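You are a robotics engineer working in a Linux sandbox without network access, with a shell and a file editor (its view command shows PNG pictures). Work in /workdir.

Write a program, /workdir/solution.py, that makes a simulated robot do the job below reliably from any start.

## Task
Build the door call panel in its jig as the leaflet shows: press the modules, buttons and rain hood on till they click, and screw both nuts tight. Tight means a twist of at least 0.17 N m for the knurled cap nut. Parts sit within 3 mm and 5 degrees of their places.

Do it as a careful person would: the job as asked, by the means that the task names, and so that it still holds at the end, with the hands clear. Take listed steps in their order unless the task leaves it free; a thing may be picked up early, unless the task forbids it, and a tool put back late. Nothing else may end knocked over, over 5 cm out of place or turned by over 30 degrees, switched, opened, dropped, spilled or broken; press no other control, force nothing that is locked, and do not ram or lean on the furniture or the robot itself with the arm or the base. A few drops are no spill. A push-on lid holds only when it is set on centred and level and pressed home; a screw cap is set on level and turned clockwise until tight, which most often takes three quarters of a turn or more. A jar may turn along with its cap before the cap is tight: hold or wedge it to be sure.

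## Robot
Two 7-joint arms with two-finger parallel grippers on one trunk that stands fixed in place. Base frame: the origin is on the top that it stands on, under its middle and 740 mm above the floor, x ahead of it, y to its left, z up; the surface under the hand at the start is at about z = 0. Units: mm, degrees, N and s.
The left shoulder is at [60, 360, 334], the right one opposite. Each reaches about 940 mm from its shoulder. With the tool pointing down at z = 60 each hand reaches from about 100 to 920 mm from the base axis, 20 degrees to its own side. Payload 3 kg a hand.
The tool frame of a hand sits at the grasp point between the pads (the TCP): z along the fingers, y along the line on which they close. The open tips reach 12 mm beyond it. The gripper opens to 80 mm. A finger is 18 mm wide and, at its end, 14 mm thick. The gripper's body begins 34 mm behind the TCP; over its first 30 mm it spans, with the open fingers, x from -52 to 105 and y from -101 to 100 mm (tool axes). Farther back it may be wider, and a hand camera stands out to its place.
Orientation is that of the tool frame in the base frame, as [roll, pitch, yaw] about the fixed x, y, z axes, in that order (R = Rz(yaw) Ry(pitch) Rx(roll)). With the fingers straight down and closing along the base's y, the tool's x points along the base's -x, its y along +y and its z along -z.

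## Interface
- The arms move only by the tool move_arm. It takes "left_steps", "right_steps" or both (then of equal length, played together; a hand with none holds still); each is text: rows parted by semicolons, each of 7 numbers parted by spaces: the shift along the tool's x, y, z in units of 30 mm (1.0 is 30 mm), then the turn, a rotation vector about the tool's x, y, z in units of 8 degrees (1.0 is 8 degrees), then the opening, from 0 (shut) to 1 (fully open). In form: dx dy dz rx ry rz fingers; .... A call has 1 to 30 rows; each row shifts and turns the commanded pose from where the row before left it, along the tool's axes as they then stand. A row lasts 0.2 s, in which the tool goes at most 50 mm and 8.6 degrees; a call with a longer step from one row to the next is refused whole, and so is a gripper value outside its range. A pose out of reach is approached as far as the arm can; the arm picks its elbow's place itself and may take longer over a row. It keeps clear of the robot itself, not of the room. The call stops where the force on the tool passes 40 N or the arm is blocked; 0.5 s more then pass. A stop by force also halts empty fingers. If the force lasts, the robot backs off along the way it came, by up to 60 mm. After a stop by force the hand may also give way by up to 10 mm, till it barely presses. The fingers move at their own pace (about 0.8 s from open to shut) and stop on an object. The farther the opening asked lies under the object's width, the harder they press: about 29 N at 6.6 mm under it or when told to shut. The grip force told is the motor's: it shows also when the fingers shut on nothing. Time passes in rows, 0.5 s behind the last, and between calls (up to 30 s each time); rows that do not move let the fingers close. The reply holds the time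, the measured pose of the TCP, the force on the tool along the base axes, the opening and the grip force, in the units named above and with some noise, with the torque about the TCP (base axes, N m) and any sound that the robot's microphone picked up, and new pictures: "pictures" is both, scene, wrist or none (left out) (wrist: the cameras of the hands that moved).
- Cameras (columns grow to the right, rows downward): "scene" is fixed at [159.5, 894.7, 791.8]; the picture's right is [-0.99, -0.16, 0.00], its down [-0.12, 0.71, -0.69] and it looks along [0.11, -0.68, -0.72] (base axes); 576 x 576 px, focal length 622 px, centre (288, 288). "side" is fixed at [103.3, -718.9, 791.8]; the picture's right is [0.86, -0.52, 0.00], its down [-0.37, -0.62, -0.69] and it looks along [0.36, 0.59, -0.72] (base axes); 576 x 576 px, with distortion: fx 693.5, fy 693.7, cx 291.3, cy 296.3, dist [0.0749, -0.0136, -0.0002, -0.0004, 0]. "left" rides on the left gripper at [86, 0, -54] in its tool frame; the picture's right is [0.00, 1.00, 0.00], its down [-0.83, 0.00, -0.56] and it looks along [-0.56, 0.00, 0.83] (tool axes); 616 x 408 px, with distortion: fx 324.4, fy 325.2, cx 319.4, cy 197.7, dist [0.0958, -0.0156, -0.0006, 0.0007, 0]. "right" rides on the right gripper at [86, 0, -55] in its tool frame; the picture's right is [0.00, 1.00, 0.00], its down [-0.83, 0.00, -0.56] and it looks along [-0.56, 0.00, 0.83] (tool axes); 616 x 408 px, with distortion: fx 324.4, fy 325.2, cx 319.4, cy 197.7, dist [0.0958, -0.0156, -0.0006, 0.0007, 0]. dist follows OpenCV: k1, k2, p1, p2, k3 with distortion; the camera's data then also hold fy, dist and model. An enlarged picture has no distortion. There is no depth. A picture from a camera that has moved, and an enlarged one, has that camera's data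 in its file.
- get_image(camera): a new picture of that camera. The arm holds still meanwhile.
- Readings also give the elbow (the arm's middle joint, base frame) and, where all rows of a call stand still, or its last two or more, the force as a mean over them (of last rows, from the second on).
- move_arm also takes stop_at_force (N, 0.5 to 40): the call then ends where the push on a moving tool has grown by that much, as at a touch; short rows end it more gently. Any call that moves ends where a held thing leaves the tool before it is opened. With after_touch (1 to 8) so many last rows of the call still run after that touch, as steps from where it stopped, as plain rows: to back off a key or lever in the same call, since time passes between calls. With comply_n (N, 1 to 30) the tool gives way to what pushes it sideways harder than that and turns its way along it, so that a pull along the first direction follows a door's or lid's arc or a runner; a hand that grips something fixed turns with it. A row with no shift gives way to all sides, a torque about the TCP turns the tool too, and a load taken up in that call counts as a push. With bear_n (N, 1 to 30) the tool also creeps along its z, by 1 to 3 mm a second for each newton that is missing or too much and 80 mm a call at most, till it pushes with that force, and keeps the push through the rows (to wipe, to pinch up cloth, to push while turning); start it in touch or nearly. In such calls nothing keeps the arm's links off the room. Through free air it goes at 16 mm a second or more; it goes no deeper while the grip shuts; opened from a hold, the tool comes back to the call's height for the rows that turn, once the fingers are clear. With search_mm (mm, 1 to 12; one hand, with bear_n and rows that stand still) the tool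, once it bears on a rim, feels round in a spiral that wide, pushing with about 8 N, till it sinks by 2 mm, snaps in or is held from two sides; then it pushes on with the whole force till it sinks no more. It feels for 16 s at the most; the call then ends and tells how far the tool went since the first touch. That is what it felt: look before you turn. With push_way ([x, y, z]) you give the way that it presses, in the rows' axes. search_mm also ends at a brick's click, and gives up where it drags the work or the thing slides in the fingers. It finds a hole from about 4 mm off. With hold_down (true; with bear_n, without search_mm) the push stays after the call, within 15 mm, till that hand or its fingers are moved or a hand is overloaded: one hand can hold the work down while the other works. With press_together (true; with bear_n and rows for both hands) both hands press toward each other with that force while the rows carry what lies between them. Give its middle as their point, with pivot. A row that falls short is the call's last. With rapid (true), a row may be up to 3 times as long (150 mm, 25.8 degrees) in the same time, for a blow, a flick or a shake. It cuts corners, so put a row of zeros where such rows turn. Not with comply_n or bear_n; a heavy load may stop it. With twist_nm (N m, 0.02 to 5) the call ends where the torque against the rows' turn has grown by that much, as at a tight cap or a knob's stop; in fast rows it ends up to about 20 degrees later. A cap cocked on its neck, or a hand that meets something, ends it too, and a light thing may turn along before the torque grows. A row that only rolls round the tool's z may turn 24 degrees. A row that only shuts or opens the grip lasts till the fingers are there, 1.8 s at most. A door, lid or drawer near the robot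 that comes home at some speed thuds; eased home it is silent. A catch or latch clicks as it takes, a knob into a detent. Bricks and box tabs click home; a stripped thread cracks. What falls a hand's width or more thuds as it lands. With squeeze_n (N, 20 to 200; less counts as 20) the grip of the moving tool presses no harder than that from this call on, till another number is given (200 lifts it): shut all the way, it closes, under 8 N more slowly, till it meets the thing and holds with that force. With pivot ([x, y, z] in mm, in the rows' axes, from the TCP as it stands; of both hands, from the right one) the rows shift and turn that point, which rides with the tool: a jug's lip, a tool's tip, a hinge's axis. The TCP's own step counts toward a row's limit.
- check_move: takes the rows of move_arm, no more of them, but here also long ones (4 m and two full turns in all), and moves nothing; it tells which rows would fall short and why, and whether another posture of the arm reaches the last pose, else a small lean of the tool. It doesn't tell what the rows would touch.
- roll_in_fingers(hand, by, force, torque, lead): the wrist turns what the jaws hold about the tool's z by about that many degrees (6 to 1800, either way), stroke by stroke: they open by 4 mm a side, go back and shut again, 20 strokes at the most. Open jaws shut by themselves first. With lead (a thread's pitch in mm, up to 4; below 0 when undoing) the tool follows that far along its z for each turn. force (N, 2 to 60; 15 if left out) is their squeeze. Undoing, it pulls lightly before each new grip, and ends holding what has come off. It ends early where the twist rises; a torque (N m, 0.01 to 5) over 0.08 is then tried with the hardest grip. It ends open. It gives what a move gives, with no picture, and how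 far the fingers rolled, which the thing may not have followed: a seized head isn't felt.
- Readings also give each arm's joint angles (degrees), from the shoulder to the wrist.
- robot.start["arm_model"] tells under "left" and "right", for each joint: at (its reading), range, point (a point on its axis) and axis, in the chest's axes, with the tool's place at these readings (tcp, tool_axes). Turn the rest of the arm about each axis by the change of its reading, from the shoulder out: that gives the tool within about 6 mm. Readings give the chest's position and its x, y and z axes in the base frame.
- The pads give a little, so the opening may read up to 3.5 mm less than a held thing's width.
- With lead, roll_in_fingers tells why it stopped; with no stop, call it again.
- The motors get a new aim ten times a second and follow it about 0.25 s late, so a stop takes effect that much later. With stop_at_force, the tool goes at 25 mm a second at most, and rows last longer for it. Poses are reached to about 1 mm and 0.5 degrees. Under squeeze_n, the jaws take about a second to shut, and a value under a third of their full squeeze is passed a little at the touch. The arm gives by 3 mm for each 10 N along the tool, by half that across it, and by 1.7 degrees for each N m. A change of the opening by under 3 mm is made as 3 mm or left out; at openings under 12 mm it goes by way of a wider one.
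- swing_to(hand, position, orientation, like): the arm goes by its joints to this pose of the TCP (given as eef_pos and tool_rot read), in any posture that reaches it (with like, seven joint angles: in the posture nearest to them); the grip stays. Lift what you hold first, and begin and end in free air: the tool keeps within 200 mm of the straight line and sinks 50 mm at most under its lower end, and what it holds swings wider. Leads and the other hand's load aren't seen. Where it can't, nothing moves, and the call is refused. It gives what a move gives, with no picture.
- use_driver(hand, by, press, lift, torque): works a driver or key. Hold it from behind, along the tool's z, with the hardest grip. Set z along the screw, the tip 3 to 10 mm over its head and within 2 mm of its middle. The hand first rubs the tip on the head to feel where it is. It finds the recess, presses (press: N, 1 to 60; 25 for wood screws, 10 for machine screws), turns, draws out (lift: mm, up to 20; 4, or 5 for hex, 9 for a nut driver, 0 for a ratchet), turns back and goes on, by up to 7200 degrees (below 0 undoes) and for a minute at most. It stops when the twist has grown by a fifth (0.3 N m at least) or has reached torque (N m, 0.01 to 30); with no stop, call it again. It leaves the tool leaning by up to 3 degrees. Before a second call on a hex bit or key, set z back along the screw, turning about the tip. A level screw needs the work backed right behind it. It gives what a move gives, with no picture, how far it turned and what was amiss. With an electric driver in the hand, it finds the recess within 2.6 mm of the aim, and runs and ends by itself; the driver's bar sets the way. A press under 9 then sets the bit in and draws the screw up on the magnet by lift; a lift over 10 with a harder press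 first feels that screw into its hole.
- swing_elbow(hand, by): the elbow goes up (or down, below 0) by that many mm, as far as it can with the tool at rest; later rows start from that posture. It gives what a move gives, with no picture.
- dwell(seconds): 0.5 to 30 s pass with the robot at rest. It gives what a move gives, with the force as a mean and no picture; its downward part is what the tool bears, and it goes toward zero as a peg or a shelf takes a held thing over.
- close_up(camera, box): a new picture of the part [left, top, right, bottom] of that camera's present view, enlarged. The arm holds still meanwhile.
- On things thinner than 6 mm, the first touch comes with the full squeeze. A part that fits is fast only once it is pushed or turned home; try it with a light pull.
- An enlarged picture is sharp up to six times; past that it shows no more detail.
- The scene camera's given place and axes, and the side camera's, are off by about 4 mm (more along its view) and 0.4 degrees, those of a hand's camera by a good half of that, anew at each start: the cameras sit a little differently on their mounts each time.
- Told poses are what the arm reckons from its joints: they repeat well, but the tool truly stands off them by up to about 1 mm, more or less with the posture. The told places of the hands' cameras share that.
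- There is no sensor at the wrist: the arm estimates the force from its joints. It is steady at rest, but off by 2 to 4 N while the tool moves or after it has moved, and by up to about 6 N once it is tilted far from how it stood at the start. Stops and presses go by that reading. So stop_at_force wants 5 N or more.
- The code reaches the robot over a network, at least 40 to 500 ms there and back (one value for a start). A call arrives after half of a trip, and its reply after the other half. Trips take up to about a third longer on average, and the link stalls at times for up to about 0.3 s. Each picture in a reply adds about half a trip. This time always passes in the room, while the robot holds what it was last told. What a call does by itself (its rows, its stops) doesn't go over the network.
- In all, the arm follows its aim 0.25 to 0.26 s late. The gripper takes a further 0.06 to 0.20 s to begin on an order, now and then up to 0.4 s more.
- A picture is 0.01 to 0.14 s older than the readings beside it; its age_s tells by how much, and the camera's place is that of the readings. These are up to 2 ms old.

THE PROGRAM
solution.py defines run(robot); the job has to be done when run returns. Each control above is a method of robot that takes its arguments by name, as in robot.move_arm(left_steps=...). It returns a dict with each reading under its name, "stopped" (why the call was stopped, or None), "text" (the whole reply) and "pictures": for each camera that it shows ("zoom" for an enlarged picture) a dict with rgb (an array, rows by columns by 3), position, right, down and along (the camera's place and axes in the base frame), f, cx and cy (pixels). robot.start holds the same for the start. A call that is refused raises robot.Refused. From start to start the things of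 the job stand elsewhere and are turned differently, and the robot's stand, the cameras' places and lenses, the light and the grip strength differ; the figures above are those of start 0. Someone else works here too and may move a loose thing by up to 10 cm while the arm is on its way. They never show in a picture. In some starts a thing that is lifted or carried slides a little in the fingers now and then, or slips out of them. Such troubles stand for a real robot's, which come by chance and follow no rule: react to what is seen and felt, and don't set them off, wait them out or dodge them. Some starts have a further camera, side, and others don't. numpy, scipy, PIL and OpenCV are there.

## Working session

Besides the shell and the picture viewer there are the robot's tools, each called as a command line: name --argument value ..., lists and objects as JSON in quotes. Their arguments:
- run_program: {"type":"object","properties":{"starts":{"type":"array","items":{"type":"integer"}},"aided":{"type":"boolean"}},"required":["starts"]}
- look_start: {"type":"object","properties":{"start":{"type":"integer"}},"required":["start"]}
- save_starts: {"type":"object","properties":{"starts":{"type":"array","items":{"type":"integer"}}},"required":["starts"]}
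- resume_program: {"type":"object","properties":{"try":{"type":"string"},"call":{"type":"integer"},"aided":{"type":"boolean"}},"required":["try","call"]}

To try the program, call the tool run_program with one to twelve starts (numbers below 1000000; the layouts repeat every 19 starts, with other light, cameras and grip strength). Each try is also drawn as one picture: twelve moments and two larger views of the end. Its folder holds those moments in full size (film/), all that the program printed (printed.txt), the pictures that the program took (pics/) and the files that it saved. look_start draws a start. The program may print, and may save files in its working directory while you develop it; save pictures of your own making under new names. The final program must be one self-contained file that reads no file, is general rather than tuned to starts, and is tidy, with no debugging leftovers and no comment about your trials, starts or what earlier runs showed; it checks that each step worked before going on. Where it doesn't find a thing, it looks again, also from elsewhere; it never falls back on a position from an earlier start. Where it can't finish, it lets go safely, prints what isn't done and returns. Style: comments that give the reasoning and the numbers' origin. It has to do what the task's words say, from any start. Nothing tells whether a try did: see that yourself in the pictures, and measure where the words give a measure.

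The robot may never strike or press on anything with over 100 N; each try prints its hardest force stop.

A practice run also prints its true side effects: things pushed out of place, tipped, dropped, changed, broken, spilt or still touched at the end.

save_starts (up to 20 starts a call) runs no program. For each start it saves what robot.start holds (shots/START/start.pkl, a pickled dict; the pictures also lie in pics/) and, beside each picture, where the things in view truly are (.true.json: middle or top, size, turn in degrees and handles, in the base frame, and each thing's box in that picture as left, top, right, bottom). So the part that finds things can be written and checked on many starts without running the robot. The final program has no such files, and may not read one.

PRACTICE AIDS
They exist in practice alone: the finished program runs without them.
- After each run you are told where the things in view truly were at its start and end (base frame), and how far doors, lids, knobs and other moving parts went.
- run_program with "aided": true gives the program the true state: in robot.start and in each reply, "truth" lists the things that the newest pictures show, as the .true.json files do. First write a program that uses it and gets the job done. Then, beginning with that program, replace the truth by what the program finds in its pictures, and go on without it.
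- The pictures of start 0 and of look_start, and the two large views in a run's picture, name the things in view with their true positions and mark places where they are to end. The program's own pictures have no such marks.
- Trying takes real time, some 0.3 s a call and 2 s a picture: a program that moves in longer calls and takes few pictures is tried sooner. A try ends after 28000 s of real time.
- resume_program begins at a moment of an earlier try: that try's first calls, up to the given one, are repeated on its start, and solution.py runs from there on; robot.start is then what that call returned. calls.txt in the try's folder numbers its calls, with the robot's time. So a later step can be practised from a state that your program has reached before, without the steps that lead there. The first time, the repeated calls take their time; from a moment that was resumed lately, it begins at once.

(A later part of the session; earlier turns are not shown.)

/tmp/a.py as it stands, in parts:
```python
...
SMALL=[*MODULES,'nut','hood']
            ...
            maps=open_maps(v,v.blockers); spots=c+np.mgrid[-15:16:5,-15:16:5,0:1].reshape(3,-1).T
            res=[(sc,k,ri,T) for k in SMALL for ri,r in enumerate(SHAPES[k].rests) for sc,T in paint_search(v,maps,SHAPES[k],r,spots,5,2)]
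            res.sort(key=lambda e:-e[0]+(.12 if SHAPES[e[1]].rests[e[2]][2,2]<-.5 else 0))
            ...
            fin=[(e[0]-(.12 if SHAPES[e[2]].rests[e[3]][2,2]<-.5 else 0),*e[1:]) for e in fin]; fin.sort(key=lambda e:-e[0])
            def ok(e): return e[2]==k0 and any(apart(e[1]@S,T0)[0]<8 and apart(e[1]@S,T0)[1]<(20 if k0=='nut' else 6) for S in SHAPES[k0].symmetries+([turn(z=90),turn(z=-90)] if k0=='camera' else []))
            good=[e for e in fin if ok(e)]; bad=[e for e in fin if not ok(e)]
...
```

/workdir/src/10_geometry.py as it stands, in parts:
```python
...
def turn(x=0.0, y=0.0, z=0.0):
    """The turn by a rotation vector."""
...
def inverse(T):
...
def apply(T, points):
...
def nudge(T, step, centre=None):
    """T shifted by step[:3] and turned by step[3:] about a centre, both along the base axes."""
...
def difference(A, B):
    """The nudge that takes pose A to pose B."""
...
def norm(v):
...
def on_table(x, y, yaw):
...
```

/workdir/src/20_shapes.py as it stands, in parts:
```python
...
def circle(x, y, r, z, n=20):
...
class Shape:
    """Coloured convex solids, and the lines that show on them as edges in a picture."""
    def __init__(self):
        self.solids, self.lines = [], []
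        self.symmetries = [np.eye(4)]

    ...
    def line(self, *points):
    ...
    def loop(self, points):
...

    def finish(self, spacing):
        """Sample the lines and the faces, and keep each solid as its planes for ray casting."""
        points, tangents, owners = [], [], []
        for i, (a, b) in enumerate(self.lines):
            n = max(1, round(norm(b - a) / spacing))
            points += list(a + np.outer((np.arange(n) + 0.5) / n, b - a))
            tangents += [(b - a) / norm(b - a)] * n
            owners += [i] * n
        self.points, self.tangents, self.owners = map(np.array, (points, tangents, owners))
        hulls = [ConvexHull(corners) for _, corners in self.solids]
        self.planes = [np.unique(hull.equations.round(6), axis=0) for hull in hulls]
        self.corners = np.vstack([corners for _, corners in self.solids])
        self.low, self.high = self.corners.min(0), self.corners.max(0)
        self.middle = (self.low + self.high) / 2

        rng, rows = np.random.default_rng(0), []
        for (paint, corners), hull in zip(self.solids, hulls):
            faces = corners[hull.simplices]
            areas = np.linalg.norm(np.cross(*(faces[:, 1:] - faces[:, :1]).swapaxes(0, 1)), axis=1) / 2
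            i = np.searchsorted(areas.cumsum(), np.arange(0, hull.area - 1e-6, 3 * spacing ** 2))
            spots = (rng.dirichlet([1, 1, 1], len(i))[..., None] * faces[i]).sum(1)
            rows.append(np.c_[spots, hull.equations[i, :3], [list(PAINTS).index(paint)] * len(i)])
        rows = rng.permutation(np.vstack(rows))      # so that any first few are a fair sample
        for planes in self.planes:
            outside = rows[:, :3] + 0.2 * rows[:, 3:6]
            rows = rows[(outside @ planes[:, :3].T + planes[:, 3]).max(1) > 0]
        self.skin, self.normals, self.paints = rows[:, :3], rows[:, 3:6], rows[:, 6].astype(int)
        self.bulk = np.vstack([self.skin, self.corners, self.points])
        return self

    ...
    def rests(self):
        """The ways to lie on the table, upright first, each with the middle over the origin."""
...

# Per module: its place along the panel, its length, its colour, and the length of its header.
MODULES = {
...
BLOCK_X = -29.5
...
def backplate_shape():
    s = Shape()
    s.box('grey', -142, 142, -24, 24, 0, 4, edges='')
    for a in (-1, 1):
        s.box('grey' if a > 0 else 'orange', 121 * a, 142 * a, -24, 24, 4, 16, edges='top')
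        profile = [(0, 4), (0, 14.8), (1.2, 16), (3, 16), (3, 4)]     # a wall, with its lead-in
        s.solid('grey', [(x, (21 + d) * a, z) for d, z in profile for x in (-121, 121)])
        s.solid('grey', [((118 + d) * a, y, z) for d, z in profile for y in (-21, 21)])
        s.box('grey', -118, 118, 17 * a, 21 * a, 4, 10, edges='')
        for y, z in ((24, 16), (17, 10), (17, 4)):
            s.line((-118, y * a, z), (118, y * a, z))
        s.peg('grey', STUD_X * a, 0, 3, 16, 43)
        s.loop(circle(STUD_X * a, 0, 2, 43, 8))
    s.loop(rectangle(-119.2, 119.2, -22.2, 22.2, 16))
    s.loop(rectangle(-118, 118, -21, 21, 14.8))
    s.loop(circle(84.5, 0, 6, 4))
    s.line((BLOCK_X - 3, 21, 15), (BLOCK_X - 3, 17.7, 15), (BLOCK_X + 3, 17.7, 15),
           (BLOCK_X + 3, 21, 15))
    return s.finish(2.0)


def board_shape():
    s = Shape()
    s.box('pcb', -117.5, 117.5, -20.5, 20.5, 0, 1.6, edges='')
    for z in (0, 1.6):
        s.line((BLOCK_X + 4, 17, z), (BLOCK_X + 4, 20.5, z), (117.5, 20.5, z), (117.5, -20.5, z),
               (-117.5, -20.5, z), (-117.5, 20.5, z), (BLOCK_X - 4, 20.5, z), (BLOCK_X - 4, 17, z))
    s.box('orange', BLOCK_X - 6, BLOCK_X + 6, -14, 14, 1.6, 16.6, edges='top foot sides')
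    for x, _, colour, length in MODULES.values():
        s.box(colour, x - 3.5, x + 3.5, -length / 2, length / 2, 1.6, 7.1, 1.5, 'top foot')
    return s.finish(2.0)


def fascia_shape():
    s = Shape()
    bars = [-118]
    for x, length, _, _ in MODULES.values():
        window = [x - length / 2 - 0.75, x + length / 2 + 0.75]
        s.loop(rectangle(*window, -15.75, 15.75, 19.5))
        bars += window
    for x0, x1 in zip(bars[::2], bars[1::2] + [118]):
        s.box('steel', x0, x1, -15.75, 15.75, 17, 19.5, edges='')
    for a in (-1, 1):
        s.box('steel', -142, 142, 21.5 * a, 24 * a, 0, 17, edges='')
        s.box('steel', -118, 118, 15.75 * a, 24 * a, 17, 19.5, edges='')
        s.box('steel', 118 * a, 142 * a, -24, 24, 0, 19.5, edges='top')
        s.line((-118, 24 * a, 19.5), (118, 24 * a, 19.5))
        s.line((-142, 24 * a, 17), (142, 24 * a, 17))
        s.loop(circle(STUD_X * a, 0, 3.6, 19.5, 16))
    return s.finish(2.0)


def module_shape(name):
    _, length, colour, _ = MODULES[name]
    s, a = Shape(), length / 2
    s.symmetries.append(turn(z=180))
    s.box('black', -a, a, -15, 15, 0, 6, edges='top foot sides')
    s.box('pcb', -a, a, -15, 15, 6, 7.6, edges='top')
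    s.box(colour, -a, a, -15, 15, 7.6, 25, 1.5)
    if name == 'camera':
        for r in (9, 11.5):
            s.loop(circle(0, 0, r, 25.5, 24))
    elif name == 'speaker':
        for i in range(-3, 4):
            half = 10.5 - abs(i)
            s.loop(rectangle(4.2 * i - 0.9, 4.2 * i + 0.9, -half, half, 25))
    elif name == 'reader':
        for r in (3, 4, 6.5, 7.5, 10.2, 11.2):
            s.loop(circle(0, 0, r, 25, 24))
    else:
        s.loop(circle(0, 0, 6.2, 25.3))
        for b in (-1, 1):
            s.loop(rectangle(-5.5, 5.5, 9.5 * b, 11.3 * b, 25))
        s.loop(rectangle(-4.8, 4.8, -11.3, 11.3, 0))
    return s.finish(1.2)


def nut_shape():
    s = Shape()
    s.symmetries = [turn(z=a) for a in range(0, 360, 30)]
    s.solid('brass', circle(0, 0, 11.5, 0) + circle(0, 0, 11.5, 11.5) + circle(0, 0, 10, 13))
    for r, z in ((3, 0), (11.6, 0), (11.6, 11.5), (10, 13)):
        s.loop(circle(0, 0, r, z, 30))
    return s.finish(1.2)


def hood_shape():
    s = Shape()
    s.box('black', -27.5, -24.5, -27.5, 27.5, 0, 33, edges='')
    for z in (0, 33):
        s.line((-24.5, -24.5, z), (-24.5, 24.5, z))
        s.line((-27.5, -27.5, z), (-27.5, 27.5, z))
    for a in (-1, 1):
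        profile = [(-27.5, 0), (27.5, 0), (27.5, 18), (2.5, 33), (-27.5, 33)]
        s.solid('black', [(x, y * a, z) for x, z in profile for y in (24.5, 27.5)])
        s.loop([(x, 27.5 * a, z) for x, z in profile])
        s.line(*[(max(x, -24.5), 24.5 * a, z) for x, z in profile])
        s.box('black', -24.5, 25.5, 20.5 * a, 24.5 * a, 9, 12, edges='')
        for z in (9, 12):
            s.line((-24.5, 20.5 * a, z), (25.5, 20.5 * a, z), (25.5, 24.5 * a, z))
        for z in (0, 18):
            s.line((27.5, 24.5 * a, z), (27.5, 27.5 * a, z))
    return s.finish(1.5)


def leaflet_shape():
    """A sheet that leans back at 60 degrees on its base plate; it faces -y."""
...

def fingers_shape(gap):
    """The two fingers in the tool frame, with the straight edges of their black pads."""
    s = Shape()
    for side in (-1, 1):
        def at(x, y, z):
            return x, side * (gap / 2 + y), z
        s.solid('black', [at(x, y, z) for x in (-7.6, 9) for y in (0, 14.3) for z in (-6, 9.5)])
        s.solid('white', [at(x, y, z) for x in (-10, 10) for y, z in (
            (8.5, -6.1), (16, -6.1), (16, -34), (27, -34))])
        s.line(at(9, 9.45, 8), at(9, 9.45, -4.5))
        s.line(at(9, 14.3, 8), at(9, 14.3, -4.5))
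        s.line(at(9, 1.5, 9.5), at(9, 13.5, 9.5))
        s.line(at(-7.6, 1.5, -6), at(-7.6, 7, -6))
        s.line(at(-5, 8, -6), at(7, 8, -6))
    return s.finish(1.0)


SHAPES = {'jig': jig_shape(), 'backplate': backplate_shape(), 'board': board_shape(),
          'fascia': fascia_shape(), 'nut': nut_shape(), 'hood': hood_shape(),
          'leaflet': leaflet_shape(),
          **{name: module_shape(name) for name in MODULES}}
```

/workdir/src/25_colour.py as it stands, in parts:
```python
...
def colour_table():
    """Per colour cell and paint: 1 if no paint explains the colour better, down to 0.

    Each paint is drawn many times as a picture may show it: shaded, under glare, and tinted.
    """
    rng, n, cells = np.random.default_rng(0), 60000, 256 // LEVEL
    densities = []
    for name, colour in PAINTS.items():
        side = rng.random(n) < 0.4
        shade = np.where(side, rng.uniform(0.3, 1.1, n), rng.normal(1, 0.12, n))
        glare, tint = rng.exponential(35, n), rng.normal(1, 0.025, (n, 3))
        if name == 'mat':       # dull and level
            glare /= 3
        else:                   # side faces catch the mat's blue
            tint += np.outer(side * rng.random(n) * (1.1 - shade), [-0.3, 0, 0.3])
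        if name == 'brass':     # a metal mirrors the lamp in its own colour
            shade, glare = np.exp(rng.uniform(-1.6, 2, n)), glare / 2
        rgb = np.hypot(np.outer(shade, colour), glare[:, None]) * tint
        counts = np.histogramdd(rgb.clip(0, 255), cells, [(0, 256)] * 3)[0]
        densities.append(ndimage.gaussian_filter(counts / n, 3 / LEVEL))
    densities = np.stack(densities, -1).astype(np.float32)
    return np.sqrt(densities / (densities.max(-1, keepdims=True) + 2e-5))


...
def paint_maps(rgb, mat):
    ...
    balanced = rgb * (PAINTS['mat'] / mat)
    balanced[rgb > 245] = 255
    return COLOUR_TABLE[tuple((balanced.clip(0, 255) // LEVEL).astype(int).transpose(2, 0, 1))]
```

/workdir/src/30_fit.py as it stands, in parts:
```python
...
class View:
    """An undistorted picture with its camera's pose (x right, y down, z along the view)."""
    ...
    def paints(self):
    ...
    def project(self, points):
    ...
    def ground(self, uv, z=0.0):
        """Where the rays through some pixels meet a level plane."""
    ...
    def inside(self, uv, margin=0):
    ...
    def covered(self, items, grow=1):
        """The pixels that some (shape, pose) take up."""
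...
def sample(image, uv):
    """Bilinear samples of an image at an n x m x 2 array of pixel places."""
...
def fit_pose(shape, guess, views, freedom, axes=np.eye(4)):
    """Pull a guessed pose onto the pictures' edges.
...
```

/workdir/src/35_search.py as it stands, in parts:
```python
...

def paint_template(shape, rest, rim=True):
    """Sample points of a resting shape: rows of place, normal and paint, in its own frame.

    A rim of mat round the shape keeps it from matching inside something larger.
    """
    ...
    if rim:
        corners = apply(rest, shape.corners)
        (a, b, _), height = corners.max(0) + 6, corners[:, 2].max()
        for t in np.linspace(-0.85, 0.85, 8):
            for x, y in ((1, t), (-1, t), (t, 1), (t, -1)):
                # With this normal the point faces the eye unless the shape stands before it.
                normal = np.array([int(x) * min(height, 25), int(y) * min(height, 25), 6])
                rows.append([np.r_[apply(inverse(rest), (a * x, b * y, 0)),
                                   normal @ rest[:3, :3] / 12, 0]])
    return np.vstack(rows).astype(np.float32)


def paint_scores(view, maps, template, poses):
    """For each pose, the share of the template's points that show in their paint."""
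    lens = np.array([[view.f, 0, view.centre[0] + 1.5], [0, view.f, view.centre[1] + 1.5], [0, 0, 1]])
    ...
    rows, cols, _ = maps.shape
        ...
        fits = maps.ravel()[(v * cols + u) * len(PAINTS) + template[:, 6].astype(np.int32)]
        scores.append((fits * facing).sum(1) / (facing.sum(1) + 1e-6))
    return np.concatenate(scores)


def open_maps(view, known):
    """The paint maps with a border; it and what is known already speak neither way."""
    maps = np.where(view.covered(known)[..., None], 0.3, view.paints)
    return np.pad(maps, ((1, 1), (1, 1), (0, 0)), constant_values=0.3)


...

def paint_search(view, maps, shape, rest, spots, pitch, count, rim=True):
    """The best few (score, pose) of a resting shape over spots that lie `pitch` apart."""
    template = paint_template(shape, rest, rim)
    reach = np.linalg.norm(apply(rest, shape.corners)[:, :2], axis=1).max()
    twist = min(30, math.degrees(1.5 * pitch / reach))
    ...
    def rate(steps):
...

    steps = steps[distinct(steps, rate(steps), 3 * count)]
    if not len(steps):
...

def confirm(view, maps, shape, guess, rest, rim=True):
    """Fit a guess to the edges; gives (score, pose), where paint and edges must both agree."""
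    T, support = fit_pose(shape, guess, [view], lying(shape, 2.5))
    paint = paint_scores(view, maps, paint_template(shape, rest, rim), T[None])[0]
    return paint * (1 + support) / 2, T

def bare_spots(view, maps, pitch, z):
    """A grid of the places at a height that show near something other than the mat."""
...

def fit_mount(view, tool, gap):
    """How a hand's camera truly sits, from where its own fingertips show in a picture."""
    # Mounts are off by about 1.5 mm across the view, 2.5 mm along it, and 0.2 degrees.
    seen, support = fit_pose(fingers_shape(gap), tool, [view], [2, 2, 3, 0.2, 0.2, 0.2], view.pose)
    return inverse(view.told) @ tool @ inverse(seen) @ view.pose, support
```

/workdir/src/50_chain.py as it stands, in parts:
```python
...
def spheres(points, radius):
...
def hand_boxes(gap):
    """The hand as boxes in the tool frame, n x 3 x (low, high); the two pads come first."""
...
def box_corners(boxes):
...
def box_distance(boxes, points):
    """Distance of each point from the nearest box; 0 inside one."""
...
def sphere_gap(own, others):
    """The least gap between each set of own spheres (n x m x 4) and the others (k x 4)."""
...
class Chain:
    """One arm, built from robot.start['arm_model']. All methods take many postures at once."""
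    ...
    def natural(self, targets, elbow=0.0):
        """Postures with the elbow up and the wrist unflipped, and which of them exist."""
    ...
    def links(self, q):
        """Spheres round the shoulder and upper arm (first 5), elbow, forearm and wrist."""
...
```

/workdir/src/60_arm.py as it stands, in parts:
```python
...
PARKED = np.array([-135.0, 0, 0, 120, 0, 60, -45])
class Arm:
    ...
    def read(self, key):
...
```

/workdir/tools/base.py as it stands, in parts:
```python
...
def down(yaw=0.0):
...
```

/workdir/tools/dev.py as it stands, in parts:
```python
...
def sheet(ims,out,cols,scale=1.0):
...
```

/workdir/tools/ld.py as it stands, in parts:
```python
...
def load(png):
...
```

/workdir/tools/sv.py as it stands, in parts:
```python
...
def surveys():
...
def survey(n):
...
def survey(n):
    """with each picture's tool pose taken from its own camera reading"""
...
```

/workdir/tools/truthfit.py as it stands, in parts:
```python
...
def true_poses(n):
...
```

```bash
cd /workdir && python3 - <<'EOF'
p='src/25_colour.py'; s=open(p).read()
s=s.replace('''        rgb = np.hypot(np.outer(shade, colour), glare[:, None]) * tint
''','''        white = rng.uniform(210, 255, (n, 1))     # where the camera clips, after balancing
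        rgb = np.minimum(np.hypot(np.outer(shade, colour), glare[:, None]), white) * tint
''').replace('''    balanced[rgb > 245] = 255
''','')
open(p,'w').write(s)
p='src/35_search.py'; s=open(p).read()
s=s.replace("def paint_template(shape, rest, rim=True):","def paint_template(shape, rest, rim):")
s=s.replace("    A rim of mat round the shape keeps it from matching inside something larger.","    A rim of mat, so many mm outside the shape, keeps it from matching inside something larger.")
s=s.replace("corners.max(0) + 6,","corners.max(0) + rim,").replace("np.linspace(-0.85, 0.85, 8)","np.linspace(-0.9, 0.9, 12)").replace("min(height, 25), 6])","min(height, 25), rim])")
s=s.replace("normal @ rest[:3, :3] / 12, 0]])","normal @ rest[:3, :3] / (2 * rim), 0]])")
s=s.replace("def paint_search(view, maps, shape, rest, spots, pitch, count, rim=True):","def paint_search(view, maps, shape, rest, spots, pitch, count):").replace("    template = paint_template(shape, rest, rim)\n","    template = paint_template(shape, rest, 0.7 * pitch)\n")
s=s.replace("def confirm(view, maps, shape, guess, rest, rim=True):","def confirm(view, maps, shape, guess, rest):").replace("paint_template(shape, rest, rim), T[None])","paint_template(shape, rest, 4), T[None])")
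s=s.replace('''def bare_spots(''','''def oddness(shape, rest):
    """Things mostly lie as low as they can, and seldom upside down."""
    heights = [apply(T, shape.corners)[:, 2].max() for T in (rest, *shape.rests)]
    return 0.005 * (heights[0] - min(heights)) + 0.12 * (rest[2, 2] < -0.5)


def identify(view, maps, kinds, spots, pitch=5):
    """What may lie at some spots: (score, kind, pose) for the likeliest few, the best first."""
    rough = [(score - oddness(SHAPES[kind], rest), kind, rest, T)
             for kind in kinds for rest in SHAPES[kind].rests
             for score, T in paint_search(view, maps, SHAPES[kind], rest, spots, pitch, 2)]
    rough.sort(key=lambda entry: -entry[0])
    found = []
    for rank, (_, kind, rest, guess) in enumerate(rough[:10]):
        shape = SHAPES[kind]
        # Paint tells little of a small thing's turn, so the best guesses are tried turned too.
        for yaw in (0, -22, 22, 45) if rank < 3 and shape.high[0] < 50 else (0,):
            turned = nudge(guess, np.r_[0, 0, 0, 0, 0, yaw], apply(guess, shape.middle))
            score, T = confirm(view, maps, shape, turned, rest)
            found.append((score - oddness(shape, rest), kind, T))
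    return sorted(found, key=lambda entry: -entry[0])


def bare_spots(''')
open(p,'w').write(s)
s=open('/tmp/a.py').read()
a=s.index('            res=[(sc,k,ri,T)'); b=s.index('            def ok(e)')
s=s[:a]+"            fin=[(sc,T,k,np.round(T[2,:3]).tolist(),0,0) for sc,k,T in identify(v,maps,SMALL,spots)]\n"+s[b:]
open('/tmp/a.py','w').write(s)
EOF
export OMP_NUM_THREADS=1 OPENBLAS_NUM_THREADS=1;  (python3 /tmp/a.py 0 & python3 /tmp/a.py 1; wait); python3 /tmp/b.py
```

```text
190 0.49139516228123714
camera 19 19 score [0.63 0.65 0.7 ] margin [0.09 0.1  0.14] rank 0 err [-0.11 -0.71  0.12] [1.09 1.12 0.1 ]
speaker 19 19 score [0.76 0.76 0.79] margin [0.2  0.2  0.26] rank 0 err [ 0.06 -0.81  0.1 ] [1.06 0.96 0.05]
red 19 19 score [0.64 0.66 0.73] margin [0.1  0.11 0.2 ] rank 0 err [ 0.07 -0.68  0.2 ] [0.99 0.95 0.04]
yellow 19 19 score [0.63 0.65 0.72] margin [0.08 0.09 0.17] rank 0 err [ 0.06 -0.42  0.21] [1.51 0.95 0.07]
green 19 19 score [0.67 0.69 0.73] margin [0.14 0.15 0.22] rank 0 err [ 0.06 -0.83  0.21] [0.94 1.09 0.08]
blue 19 19 score [0.64 0.67 0.75] margin [0.07 0.12 0.19] rank 0 err [-0.07 -0.66  0.21] [1.12 1.   0.06]
reader 19 19 score [0.68 0.69 0.71] margin [0.13 0.17 0.2 ] rank 0 err [ 0.18 -0.56  0.23] [1.22 0.77 0.05]
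nut 38 38 score [0.51 0.57 0.76] margin [0.1  0.15 0.2 ] rank 0 err [ 0.02 -0.87 -0.02] [1.31 0.84 0.05]
hood 19 16 score [0.66 0.68 0.77] margin [0.14 0.16 0.21] rank 0 err [-0.02 -0.67  0.17] [1.36 0.94 0.23]
     (1023, 3, 5) None vs 0.55(0.00) ('hood', [-0.0, -0.0, -1.0]) [ 33. 180.]
     (1010, 2, 5) None vs 0.51(0.00) ('hood', [0.0, 0.0, 1.0]) [ 6. 90.]
     (1018, 3, 6) None vs 0.52(0.00) ('hood', [-0.0, 0.0, 1.0]) [ 11. 180.]
```

```bash
cd /workdir && python3 - <<'EOF'
p='src/35_search.py'; s=open(p).read()
s=s.replace("rate(steps), 3 * count)]","rate(steps), 5 * count)]")
s=s.replace("for yaw in (0, -22, 22, 45) if rank < 3 and shape.high[0] < 50 else (0,):","for yaw in (0, -22, 22, 45, -90, 90, 180) if rank < 2 else (0,):")
open(p,'w').write(s)
EOF
export OMP_NUM_THREADS=1 OPENBLAS_NUM_THREADS=1;  (python3 /tmp/a.py 0 & python3 /tmp/a.py 1; wait); python3 /tmp/b.py
```

```text
190 0.5663144375148572
camera 19 19 score [0.64 0.66 0.71] margin [0.1  0.1  0.13] rank 0 err [-0.11 -0.71  0.12] [1.09 1.12 0.1 ]
speaker 19 19 score [0.76 0.76 0.79] margin [0.19 0.21 0.26] rank 0 err [ 0.07 -0.81  0.12] [1.06 0.96 0.05]
red 19 19 score [0.64 0.66 0.73] margin [0.1  0.11 0.2 ] rank 0 err [ 0.07 -0.68  0.2 ] [0.99 0.95 0.04]
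yellow 19 19 score [0.63 0.65 0.72] margin [0.08 0.09 0.17] rank 0 err [ 0.06 -0.42  0.21] [1.51 0.95 0.07]
green 19 19 score [0.67 0.69 0.73] margin [0.14 0.15 0.21] rank 0 err [ 0.06 -0.83  0.21] [0.94 1.09 0.08]
blue 19 19 score [0.64 0.67 0.75] margin [0.07 0.12 0.19] rank 0 err [-0.07 -0.66  0.2 ] [1.12 1.   0.05]
reader 19 19 score [0.69 0.69 0.73] margin [0.17 0.18 0.2 ] rank 0 err [ 0.18 -0.56  0.24] [1.22 0.77 0.06]
nut 38 38 score [0.51 0.57 0.76] margin [0.08 0.15 0.21] rank 0 err [ 0.01 -0.86 -0.02] [1.31 0.84 0.05]
hood 19 19 score [0.6  0.68 0.76] margin [0.09 0.13 0.19] rank 0 err [ 0.16 -0.65  0.2 ] [1.32 0.9  0.25]
```

```bash
cd /workdir && python3 - <<'EOF'
p='src/20_shapes.py'; s=open(p).read()
s=s.replace('''        self.solids, self.lines = [], []
''','''        self.solids, self.lines, self.pinches = [], [], []
''')
s=s.replace('''    def finish(self, spacing):''','''    def pinch(self, axis, x0, x1, y0, y1, z0, z1, offsets=(0,), cost=0.0):
        """A block that the jaws can close on along x or y, at its middle or so far beside it."""
        self.pinches.append((axis, np.array([[x0, y0, z0], [x1, y1, z1]]), offsets, cost))

    def finish(self, spacing):''')
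s=s.replace('''           (BLOCK_X + 3, 21, 15))
''','''           (BLOCK_X + 3, 21, 15))
    s.pinch('y', -142, 142, -24, 24, 0, 16, (0, -20, 20, -40, 40))
''')
s=s.replace('''1.6, 7.1, 1.5, 'top foot')
''','''1.6, 7.1, 1.5, 'top foot')
    s.pinch('y', BLOCK_X - 6, BLOCK_X + 6, -14, 14, 1.6, 16.6)
    s.pinch('x', BLOCK_X - 6, BLOCK_X + 6, -14, 14, 1.6, 16.6, cost=1.0)
''')
s=s.replace('''3.6, 19.5, 16))
''','''3.6, 19.5, 16))
    s.pinch('y', -142, 142, -24, 24, 0, 19.5, (0, -20, 20, -40, 40))
''')
s=s.replace('''-11.3, 11.3, 0))
''','''-11.3, 11.3, 0))
    s.pinch('y', -a, a, -15, 15, 0, 23.5, (0, -a / 3, a / 3))
    s.pinch('x', -a, a, -15, 15, 0, 23.5, (0, -7, 7, -13, 13), cost=0.3)
''')
s=s.replace('''        s.loop(circle(0, 0, r, z, 30))
''','''        s.loop(circle(0, 0, r, z, 30))
    s.pinch('y', -5, 5, -11.3, 11.3, 0, 12)
''').replace("range(0, 360, 30)]","range(0, 360, 20)]")
s=s.replace('''            s.line((27.5, 24.5 * a, z), (27.5, 27.5 * a, z))
''','''            s.line((27.5, 24.5 * a, z), (27.5, 27.5 * a, z))
        s.pinch('y', -20, 6, 26 * a - 1.5, 26 * a + 1.5, 12, 33, (0, -7, 7), cost=2.5)
    s.pinch('y', -27.5, 14, -27.5, 27.5, 0, 33, (0, -10, 10))
    s.pinch('x', -27.5, -24.5, -20, 20, 12, 33, (0, -8, 8), cost=2.0)
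''')
s=s.replace('def fingers_shape(gap):','@functools.lru_cache(maxsize=16)\ndef fingers_shape(gap):')
s=s.replace('''# Per module: its place''','''def joined(items):
    """One shape for the edges of several (shape, pose) that move together."""
    s = Shape()
    s.points = np.vstack([apply(T, shape.points) for shape, T in items])
    s.tangents = np.vstack([shape.tangents @ T[:3, :3].T for shape, T in items])
    s.planes = [planes @ inverse(T) for shape, T in items for planes in shape.planes]
    s.middle = s.points.mean(0)
    return s


# Per module: its place''')
open(p,'w').write(s)

p='src/35_search.py'; s=open(p).read()
s=s.replace('''def paint_scores(view, maps, template, poses):
    """For each pose, the share of the template's points that show in their paint."""''','''def paint_scores(view, maps, template, poses, doubt=1.0):
    """For each pose, the share of the template's points that show in their paint.

    Points that are hidden or outside the picture get 0.3, and count with the weight `doubt`.
    """''')
s=s.replace('''        scores.append((fits * facing)''','''        facing[fits < 0] *= doubt
        scores.append((np.abs(fits) * facing)''')
s=s.replace('''    """The paint maps with a border; it and what is known already speak neither way."""
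    maps = np.where(view.covered(known)[..., None], 0.3, view.paints)
    return np.pad(maps, ((1, 1), (1, 1), (0, 0)), constant_values=0.3)''','''    """The paint maps with a border; it and the view's blockers are marked by a minus sign."""
    maps = np.where(view.covered(view.blockers)[..., None], -0.3, view.paints)
    return np.pad(maps, ((1, 1), (1, 1), (0, 0)), constant_values=-0.3)''').replace('def open_maps(view, known):','def open_maps(view):')
s=s.replace("def identify(view, maps, kinds, spots, pitch=5):","def identify(view, kinds, spots, pitch, rests=slice(None)):").replace('''    rough = [(score - oddness''','''    maps = open_maps(view)
    rough = [(score - oddness''').replace("for rest in SHAPES[kind].rests\n","for rest in SHAPES[kind].rests[rests]\n")
s=s.replace('''        for yaw in (0, -22, 22, 45, -90, 90, 180) if rank < 2 else (0,):''','''        yaws = (0, 180) if shape.is_long else (0, -22, 22, 45, -90, 90, 180)
        for yaw in yaws if rank < 2 else (0,):''').replace("Paint tells little of a small thing's turn","Paint tells little of a thing's turn")
a=s.index('def bare_spots'); b=s.index('def fit_mount')
s=s[:a]+s[b:]
s=s.replace("fingers_shape(gap), tool,","view.blockers.pop()[0], tool,") if False else s
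a=s.index('def fit_mount')
s=s[:a]+'''def fit_mount(view):
    """How a hand's camera truly sits, from where its own fingertips show in a picture."""
    fingers, tool = view.blockers.pop()
    # Mounts are off by about 1.5 mm across the view, 2.5 mm along it, and 0.2 degrees.
    seen, support = fit_pose(fingers, tool, [view], [2, 2, 3, 0.2, 0.2, 0.2], view.pose)
    return inverse(view.told) @ tool @ inverse(seen) @ view.pose, support
'''
open(p,'w').write(s)
p='src/20_shapes.py'; s=open(p).read()
s=s.replace('''        self.middle = (self.low + self.high) / 2
''','''        self.middle = (self.low + self.high) / 2
        self.is_long = self.high[0] > 100
''')
open(p,'w').write(s)
EOF
cat > src/55_room.py <<'EOF'


# ---------------------------------------------------------------------------------------------
# What is known of the room
# ---------------------------------------------------------------------------------------------

class Thing:
    def __init__(self, kind):
        self.kind, self.shape = kind, SHAPES[kind]
        self.pose, self.score = None, 0.0       # where it lies, and how well it was seen there
        self.last_seen = None                   # where to look first when it is lost
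        self.fitted = False                     # whether it is part of the panel

    @property
    def item(self):
        return self.shape, self.pose

    @property
    def middle(self):
        return apply(self.pose, self.shape.middle)

    def lose(self, place=None):
        self.last_seen = self.middle if place is None else place
        self.pose, self.score, self.fitted = None, 0.0, False


CELL = 5
GROUND = np.stack(np.meshgrid(np.arange(-150, 900, CELL), np.arange(-800, 1000, CELL), 0.0,
                              indexing='ij'), -1)[:, :, 0]


def on_ground(view, mask):
    """A mask of pixels, carried over to the cells of the ground."""
    uv = view.project(GROUND)
    return (sample(mask.astype(np.uint8), uv.round()) > 0) & view.inside(uv)


class Room:
    def __init__(self, things):
        self.things = things
        self.leaflet = Thing('leaflet')
        self.clutter = np.zeros((0, 4))
        self.mat = np.array([[-150, -800], [900, 1000]])
        # Till the table has been seen, the hands stay high and come no nearer to the wall.
        self.floor, self.wall = 290.0, 720.0

    def known(self, without=()):
        return [t.item for t in (*self.things, self.leaflet)
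                if t.pose is not None and t not in without]

    def unexplained(self, view, without=()):
        """The pixels over the mat that show neither it, nor the robot, nor a known thing."""
        mask = (view.paints[..., 0] < 0.3) & ~view.covered(view.blockers + self.known(without), 3)
        v, u = np.nonzero(mask)
        places = view.ground(np.c_[u, v])
        rays = (places - view.eye) / np.linalg.norm(places - view.eye, axis=1)[:, None]
        centres = view.robot[:, :3] - view.eye
        along = (rays @ centres.T).clip(min=0)
        on_robot = (np.square(centres).sum(1) - along ** 2 < view.robot[:, 3] ** 2).any(1)
        mask[v, u] = ~on_robot & ((places[:, :2] > self.mat[0]) & (places[:, :2] < self.mat[1])).all(1)
        return cv2.morphologyEx(mask.astype(np.uint8), cv2.MORPH_OPEN, np.ones((2, 2)))

    def chart_mat(self, views):
        """Find the mat's edges, and the leaflet from the bare mat round its foot."""
        bare = np.any([on_ground(v, (v.paints[..., 0] > 0.5) & ~v.covered(v.blockers, 3))
                       for v in views], axis=0)
        labels, _ = ndimage.label(ndimage.binary_opening(bare, iterations=2))
        cells = GROUND[labels == np.bincount(labels[labels > 0]).argmax()][:, :2]
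        self.mat = np.percentile(cells, [0.1, 99.9], axis=0)
        # The table ends 40 mm beyond the mat, and the wall stands right behind it.
        self.floor, self.wall = 45.0, self.mat[1, 0] + 35

        x, y = np.mgrid[-300:301:CELL, -300:301:CELL]
        best = (0.4, None)
        for yaw in range(-130, -49, 2):     # the leaflet faces the robot, more or less
            along, back, _ = apply(turn(z=-yaw), np.stack([x, y, 0 * x], -1)).transpose(2, 0, 1)
            outside = np.maximum(np.abs(along) - 210, -96.5 - back)
            inner, outer = (outside < 0) & (back < -20), (outside > 0) & (outside < 25) & (back < 0)
            merit = cv2.filter2D(bare.astype(np.float32), -1, outer / outer.sum() - 4 * inner / inner.sum(),
                                 borderType=cv2.BORDER_CONSTANT)
            # The mat's own far edge looks much the same from the front.
            merit[GROUND[..., 0] > self.mat[1, 0] + 40] = 0
            if merit.max() > best[0]:
                best = merit.max(), on_table(*GROUND.reshape(-1, 3)[merit.argmax(), :2], yaw)
        if best[1] is not None:
            self.leaflet.pose, _ = fit_pose(self.leaflet.shape, best[1], views, [4, 4, 0.5, 0.1, 0.1, 1])
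        return bare

    def chart_clutter(self, views, bare):
        """Whatever else stands on the mat counts as 80 mm high, more than a tub or a carton."""
        foreign = np.any([on_ground(view, self.unexplained(view)) for view in views], axis=0)
        cells = GROUND[::2, ::2][ndimage.binary_opening(foreign & ~bare, iterations=2)[::2, ::2]]
        self.clutter = spheres(np.vstack([cells + [0, 0, z] for z in (10, 30, 50, 70)]), 10)

    def obstacles(self, without=()):
        return np.vstack([self.clutter, *[spheres(apply(T, shape.bulk), 0)
                                          for shape, T in self.known(without)]])

    def link_gap(self, links):
        tall = self.obstacles()
        gap = sphere_gap(links, tall[tall[:, 2] > 60])
        return np.minimum.reduce([gap, (links[..., 2] - links[..., 3]).min(1),
                                  self.wall - (links[..., 0] + links[..., 3]).max(1)])

    def box_gaps(self, boxes, poses, obstacles, floor, enough):
        """How far some boxes keep off obstacles, floor and wall at each pose, up to `enough`."""
        corners = box_corners(boxes) @ poses[:, :3, :3].transpose(0, 2, 1) + poses[:, None, :3, 3]
        lows, highs = corners.min(1), corners.max(1)
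        gaps = np.minimum(lows[:, 2] - floor, self.wall - highs[:, 0]).clip(max=enough)

        def within(points, low, high):
            reach = enough + points[:, 3:]
            return points[((points[:, :3] > low - reach) & (points[:, :3] < high + reach)).all(1)]

        obstacles = within(obstacles, lows.min(0), highs.max(0))
        for i in np.flatnonzero(gaps > 0):
            near = within(obstacles, lows[i], highs[i])
            near[:, :3] = apply(inverse(poses[i]), near[:, :3])
            near = within(near, boxes[..., 0].min(0), boxes[..., 1].max(0))
            gaps[i] = (box_distance(boxes, near[:, :3]) - near[:, 3]).min(initial=gaps[i])
        return gaps

    def travel_gap(self, poses, gap, load):
        """How far the hand and its load (shape, pose in the tool frame) keep off the room."""
        bulk = [(hand_boxes(gap), poses)]
        if load:
            bulk.append((np.column_stack([load[0].low, load[0].high])[None], poses @ load[1]))
        obstacles = self.obstacles()
        return np.min([self.box_gaps(*b, obstacles, self.floor, 20) for b in bulk], axis=0)
EOF
cat > /tmp/a.py <<'EOF'
import sys,time; sys.path.insert(0,'/workdir/tools')
from truthfit import *
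import pickle
M=pickle.load(open('/tmp/mounts.pkl','rb'))
ims=[]
for n in surveys():
    d=survey(n); TP=true_poses(n); tp=dict(TP); t0=time.time()
    things=[]
    for k,T in TP:
        if k!='leaflet': t=Thing(k); t.pose=T; things.append(t)
    room=Room(things); views=[]
    ch={a:Chain(d['start']['arm_model'][a],np.array(d['start']['chest position'])) for a in ('left','right')}
    for i,p in enumerate(d['views']):
        v=View(p,M[n,i]); v.blockers=[(fingers_shape(80),p['tool'])]; views.append(v)
        c=ch[p['arm']]; o=ch['left' if p['arm']=='right' else 'right']
        bases=[(*a.shoulder[:2],z,101 if z<170 else 72) for a in (c,o) for z in range(20,300,20)]
        mast=[(min(0,(100-z)/5),0,z,42 if z<100 else 22) for z in range(10,640,15)]
        v.robot=np.vstack([bases,mast,c.links(c.natural(p['tool'][None])[0])[0,:7],o.links(PARKED)[0]])
    bare=room.chart_mat(views); room.chart_clutter(views,bare)
    print(n,room.mat.ravel(),room.wall,difference(tp['leaflet'],room.leaflet.pose)[[0,1,5]] if room.leaflet.pose is not None else None,len(room.clutter),'%.1f'%(time.time()-t0))
    im=np.dstack([bare*90]*3).astype(np.uint8)
    for p in room.obstacles(): 
        i,j=int((p[0]+150)/5),int((p[1]+800)/5)
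        if 0<=i<im.shape[0] and 0<=j<im.shape[1]: im[i:i+1+(p[3]>0),j:j+1+(p[3]>0)]=(255,0,0) if p[3] else (0,200,0)
    ims.append(im[::-1,::-1])
    if n==1012: keep=[np.where(room.unexplained(v)[...,None]>0,np.uint8([255,0,255]),v.rgb//(1+v.covered(v.blockers)[...,None].astype(np.uint8))) for v in views]
sheet(ims,'view/a.png',4); sheet(keep,'view/b.png',2,.8)
EOF
python3 /tmp/a.py
```

```text
1007 [ -80. -565.  745.  765.] 780.0 [ 2.29 -0.49 -0.25] 1992 0.5
1008 [ -90. -515.  740.  805.] 775.0 [-0.13 -0.3  -0.33] 2232 0.4
1009 [ -80. -620.  745.  715.] 780.0 [0.74 0.27 0.06] 1992 0.3
1010 [ -95. -660.  745.  615.] 780.0 [ 0.42 -1.45  0.37] 2084 0.4
1011 [ -90. -420.  745.  800.] 780.0 [ 2.33 -0.17 -0.38] 2240 0.5
1012 [ -90. -415.  745.  800.] 780.0 [-0.25 -0.86 -0.57] 2136 0.4
1013 [ -85. -520.  745.  800.] 780.0 [ 1.76  0.42 -0.35] 2124 0.4
1014 [ -95. -470.  745.  795.] 780.0 [ 2.86  0.16 -0.05] 2432 0.4
1015 [ -71.88 -415.    740.    800.  ] 775.0 [-0.66 -0.6   0.33] 796 0.5
1016 [-100. -515.  745.  795.] 780.0 [ 0.63 -2.05 -0.45] 2640 0.4
1017 [ -95. -465.  745.  805.] 780.0 [ 1.04 -1.15  0.2 ] 2500 0.4
1018 [ -85. -415.  745.  805.] 780.0 [ 0.34 -0.7  -0.38] 1932 0.5
1019 [ -80. -465.  740.  800.] 775.0 [-1.42 -1.2  -0.19] 1856 0.4
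1020 [-105. -465.  695.  800.] 730.0 [ 2.07 -0.49  0.08] 996 0.4
1021 [ -65. -420.  740.  800.] 775.0 [-0.17 -0.6   0.18] 800 0.4
1022 [-100. -470.  695.  800.] 730.0 [ 0.99 -2.65 -0.42] 992 0.5
1023 [ -90. -415.  745.  795.] 780.0 [ 0.87 -0.92 -0.16] 2044 0.4
1024 [ -50. -415.  745.  805.] 780.0 [ 0.79  0.19 -0.08] 864 0.4
1025 [ -95. -615.  745.  720.] 780.0 [1.21 0.45 0.25] 2424 0.4
```

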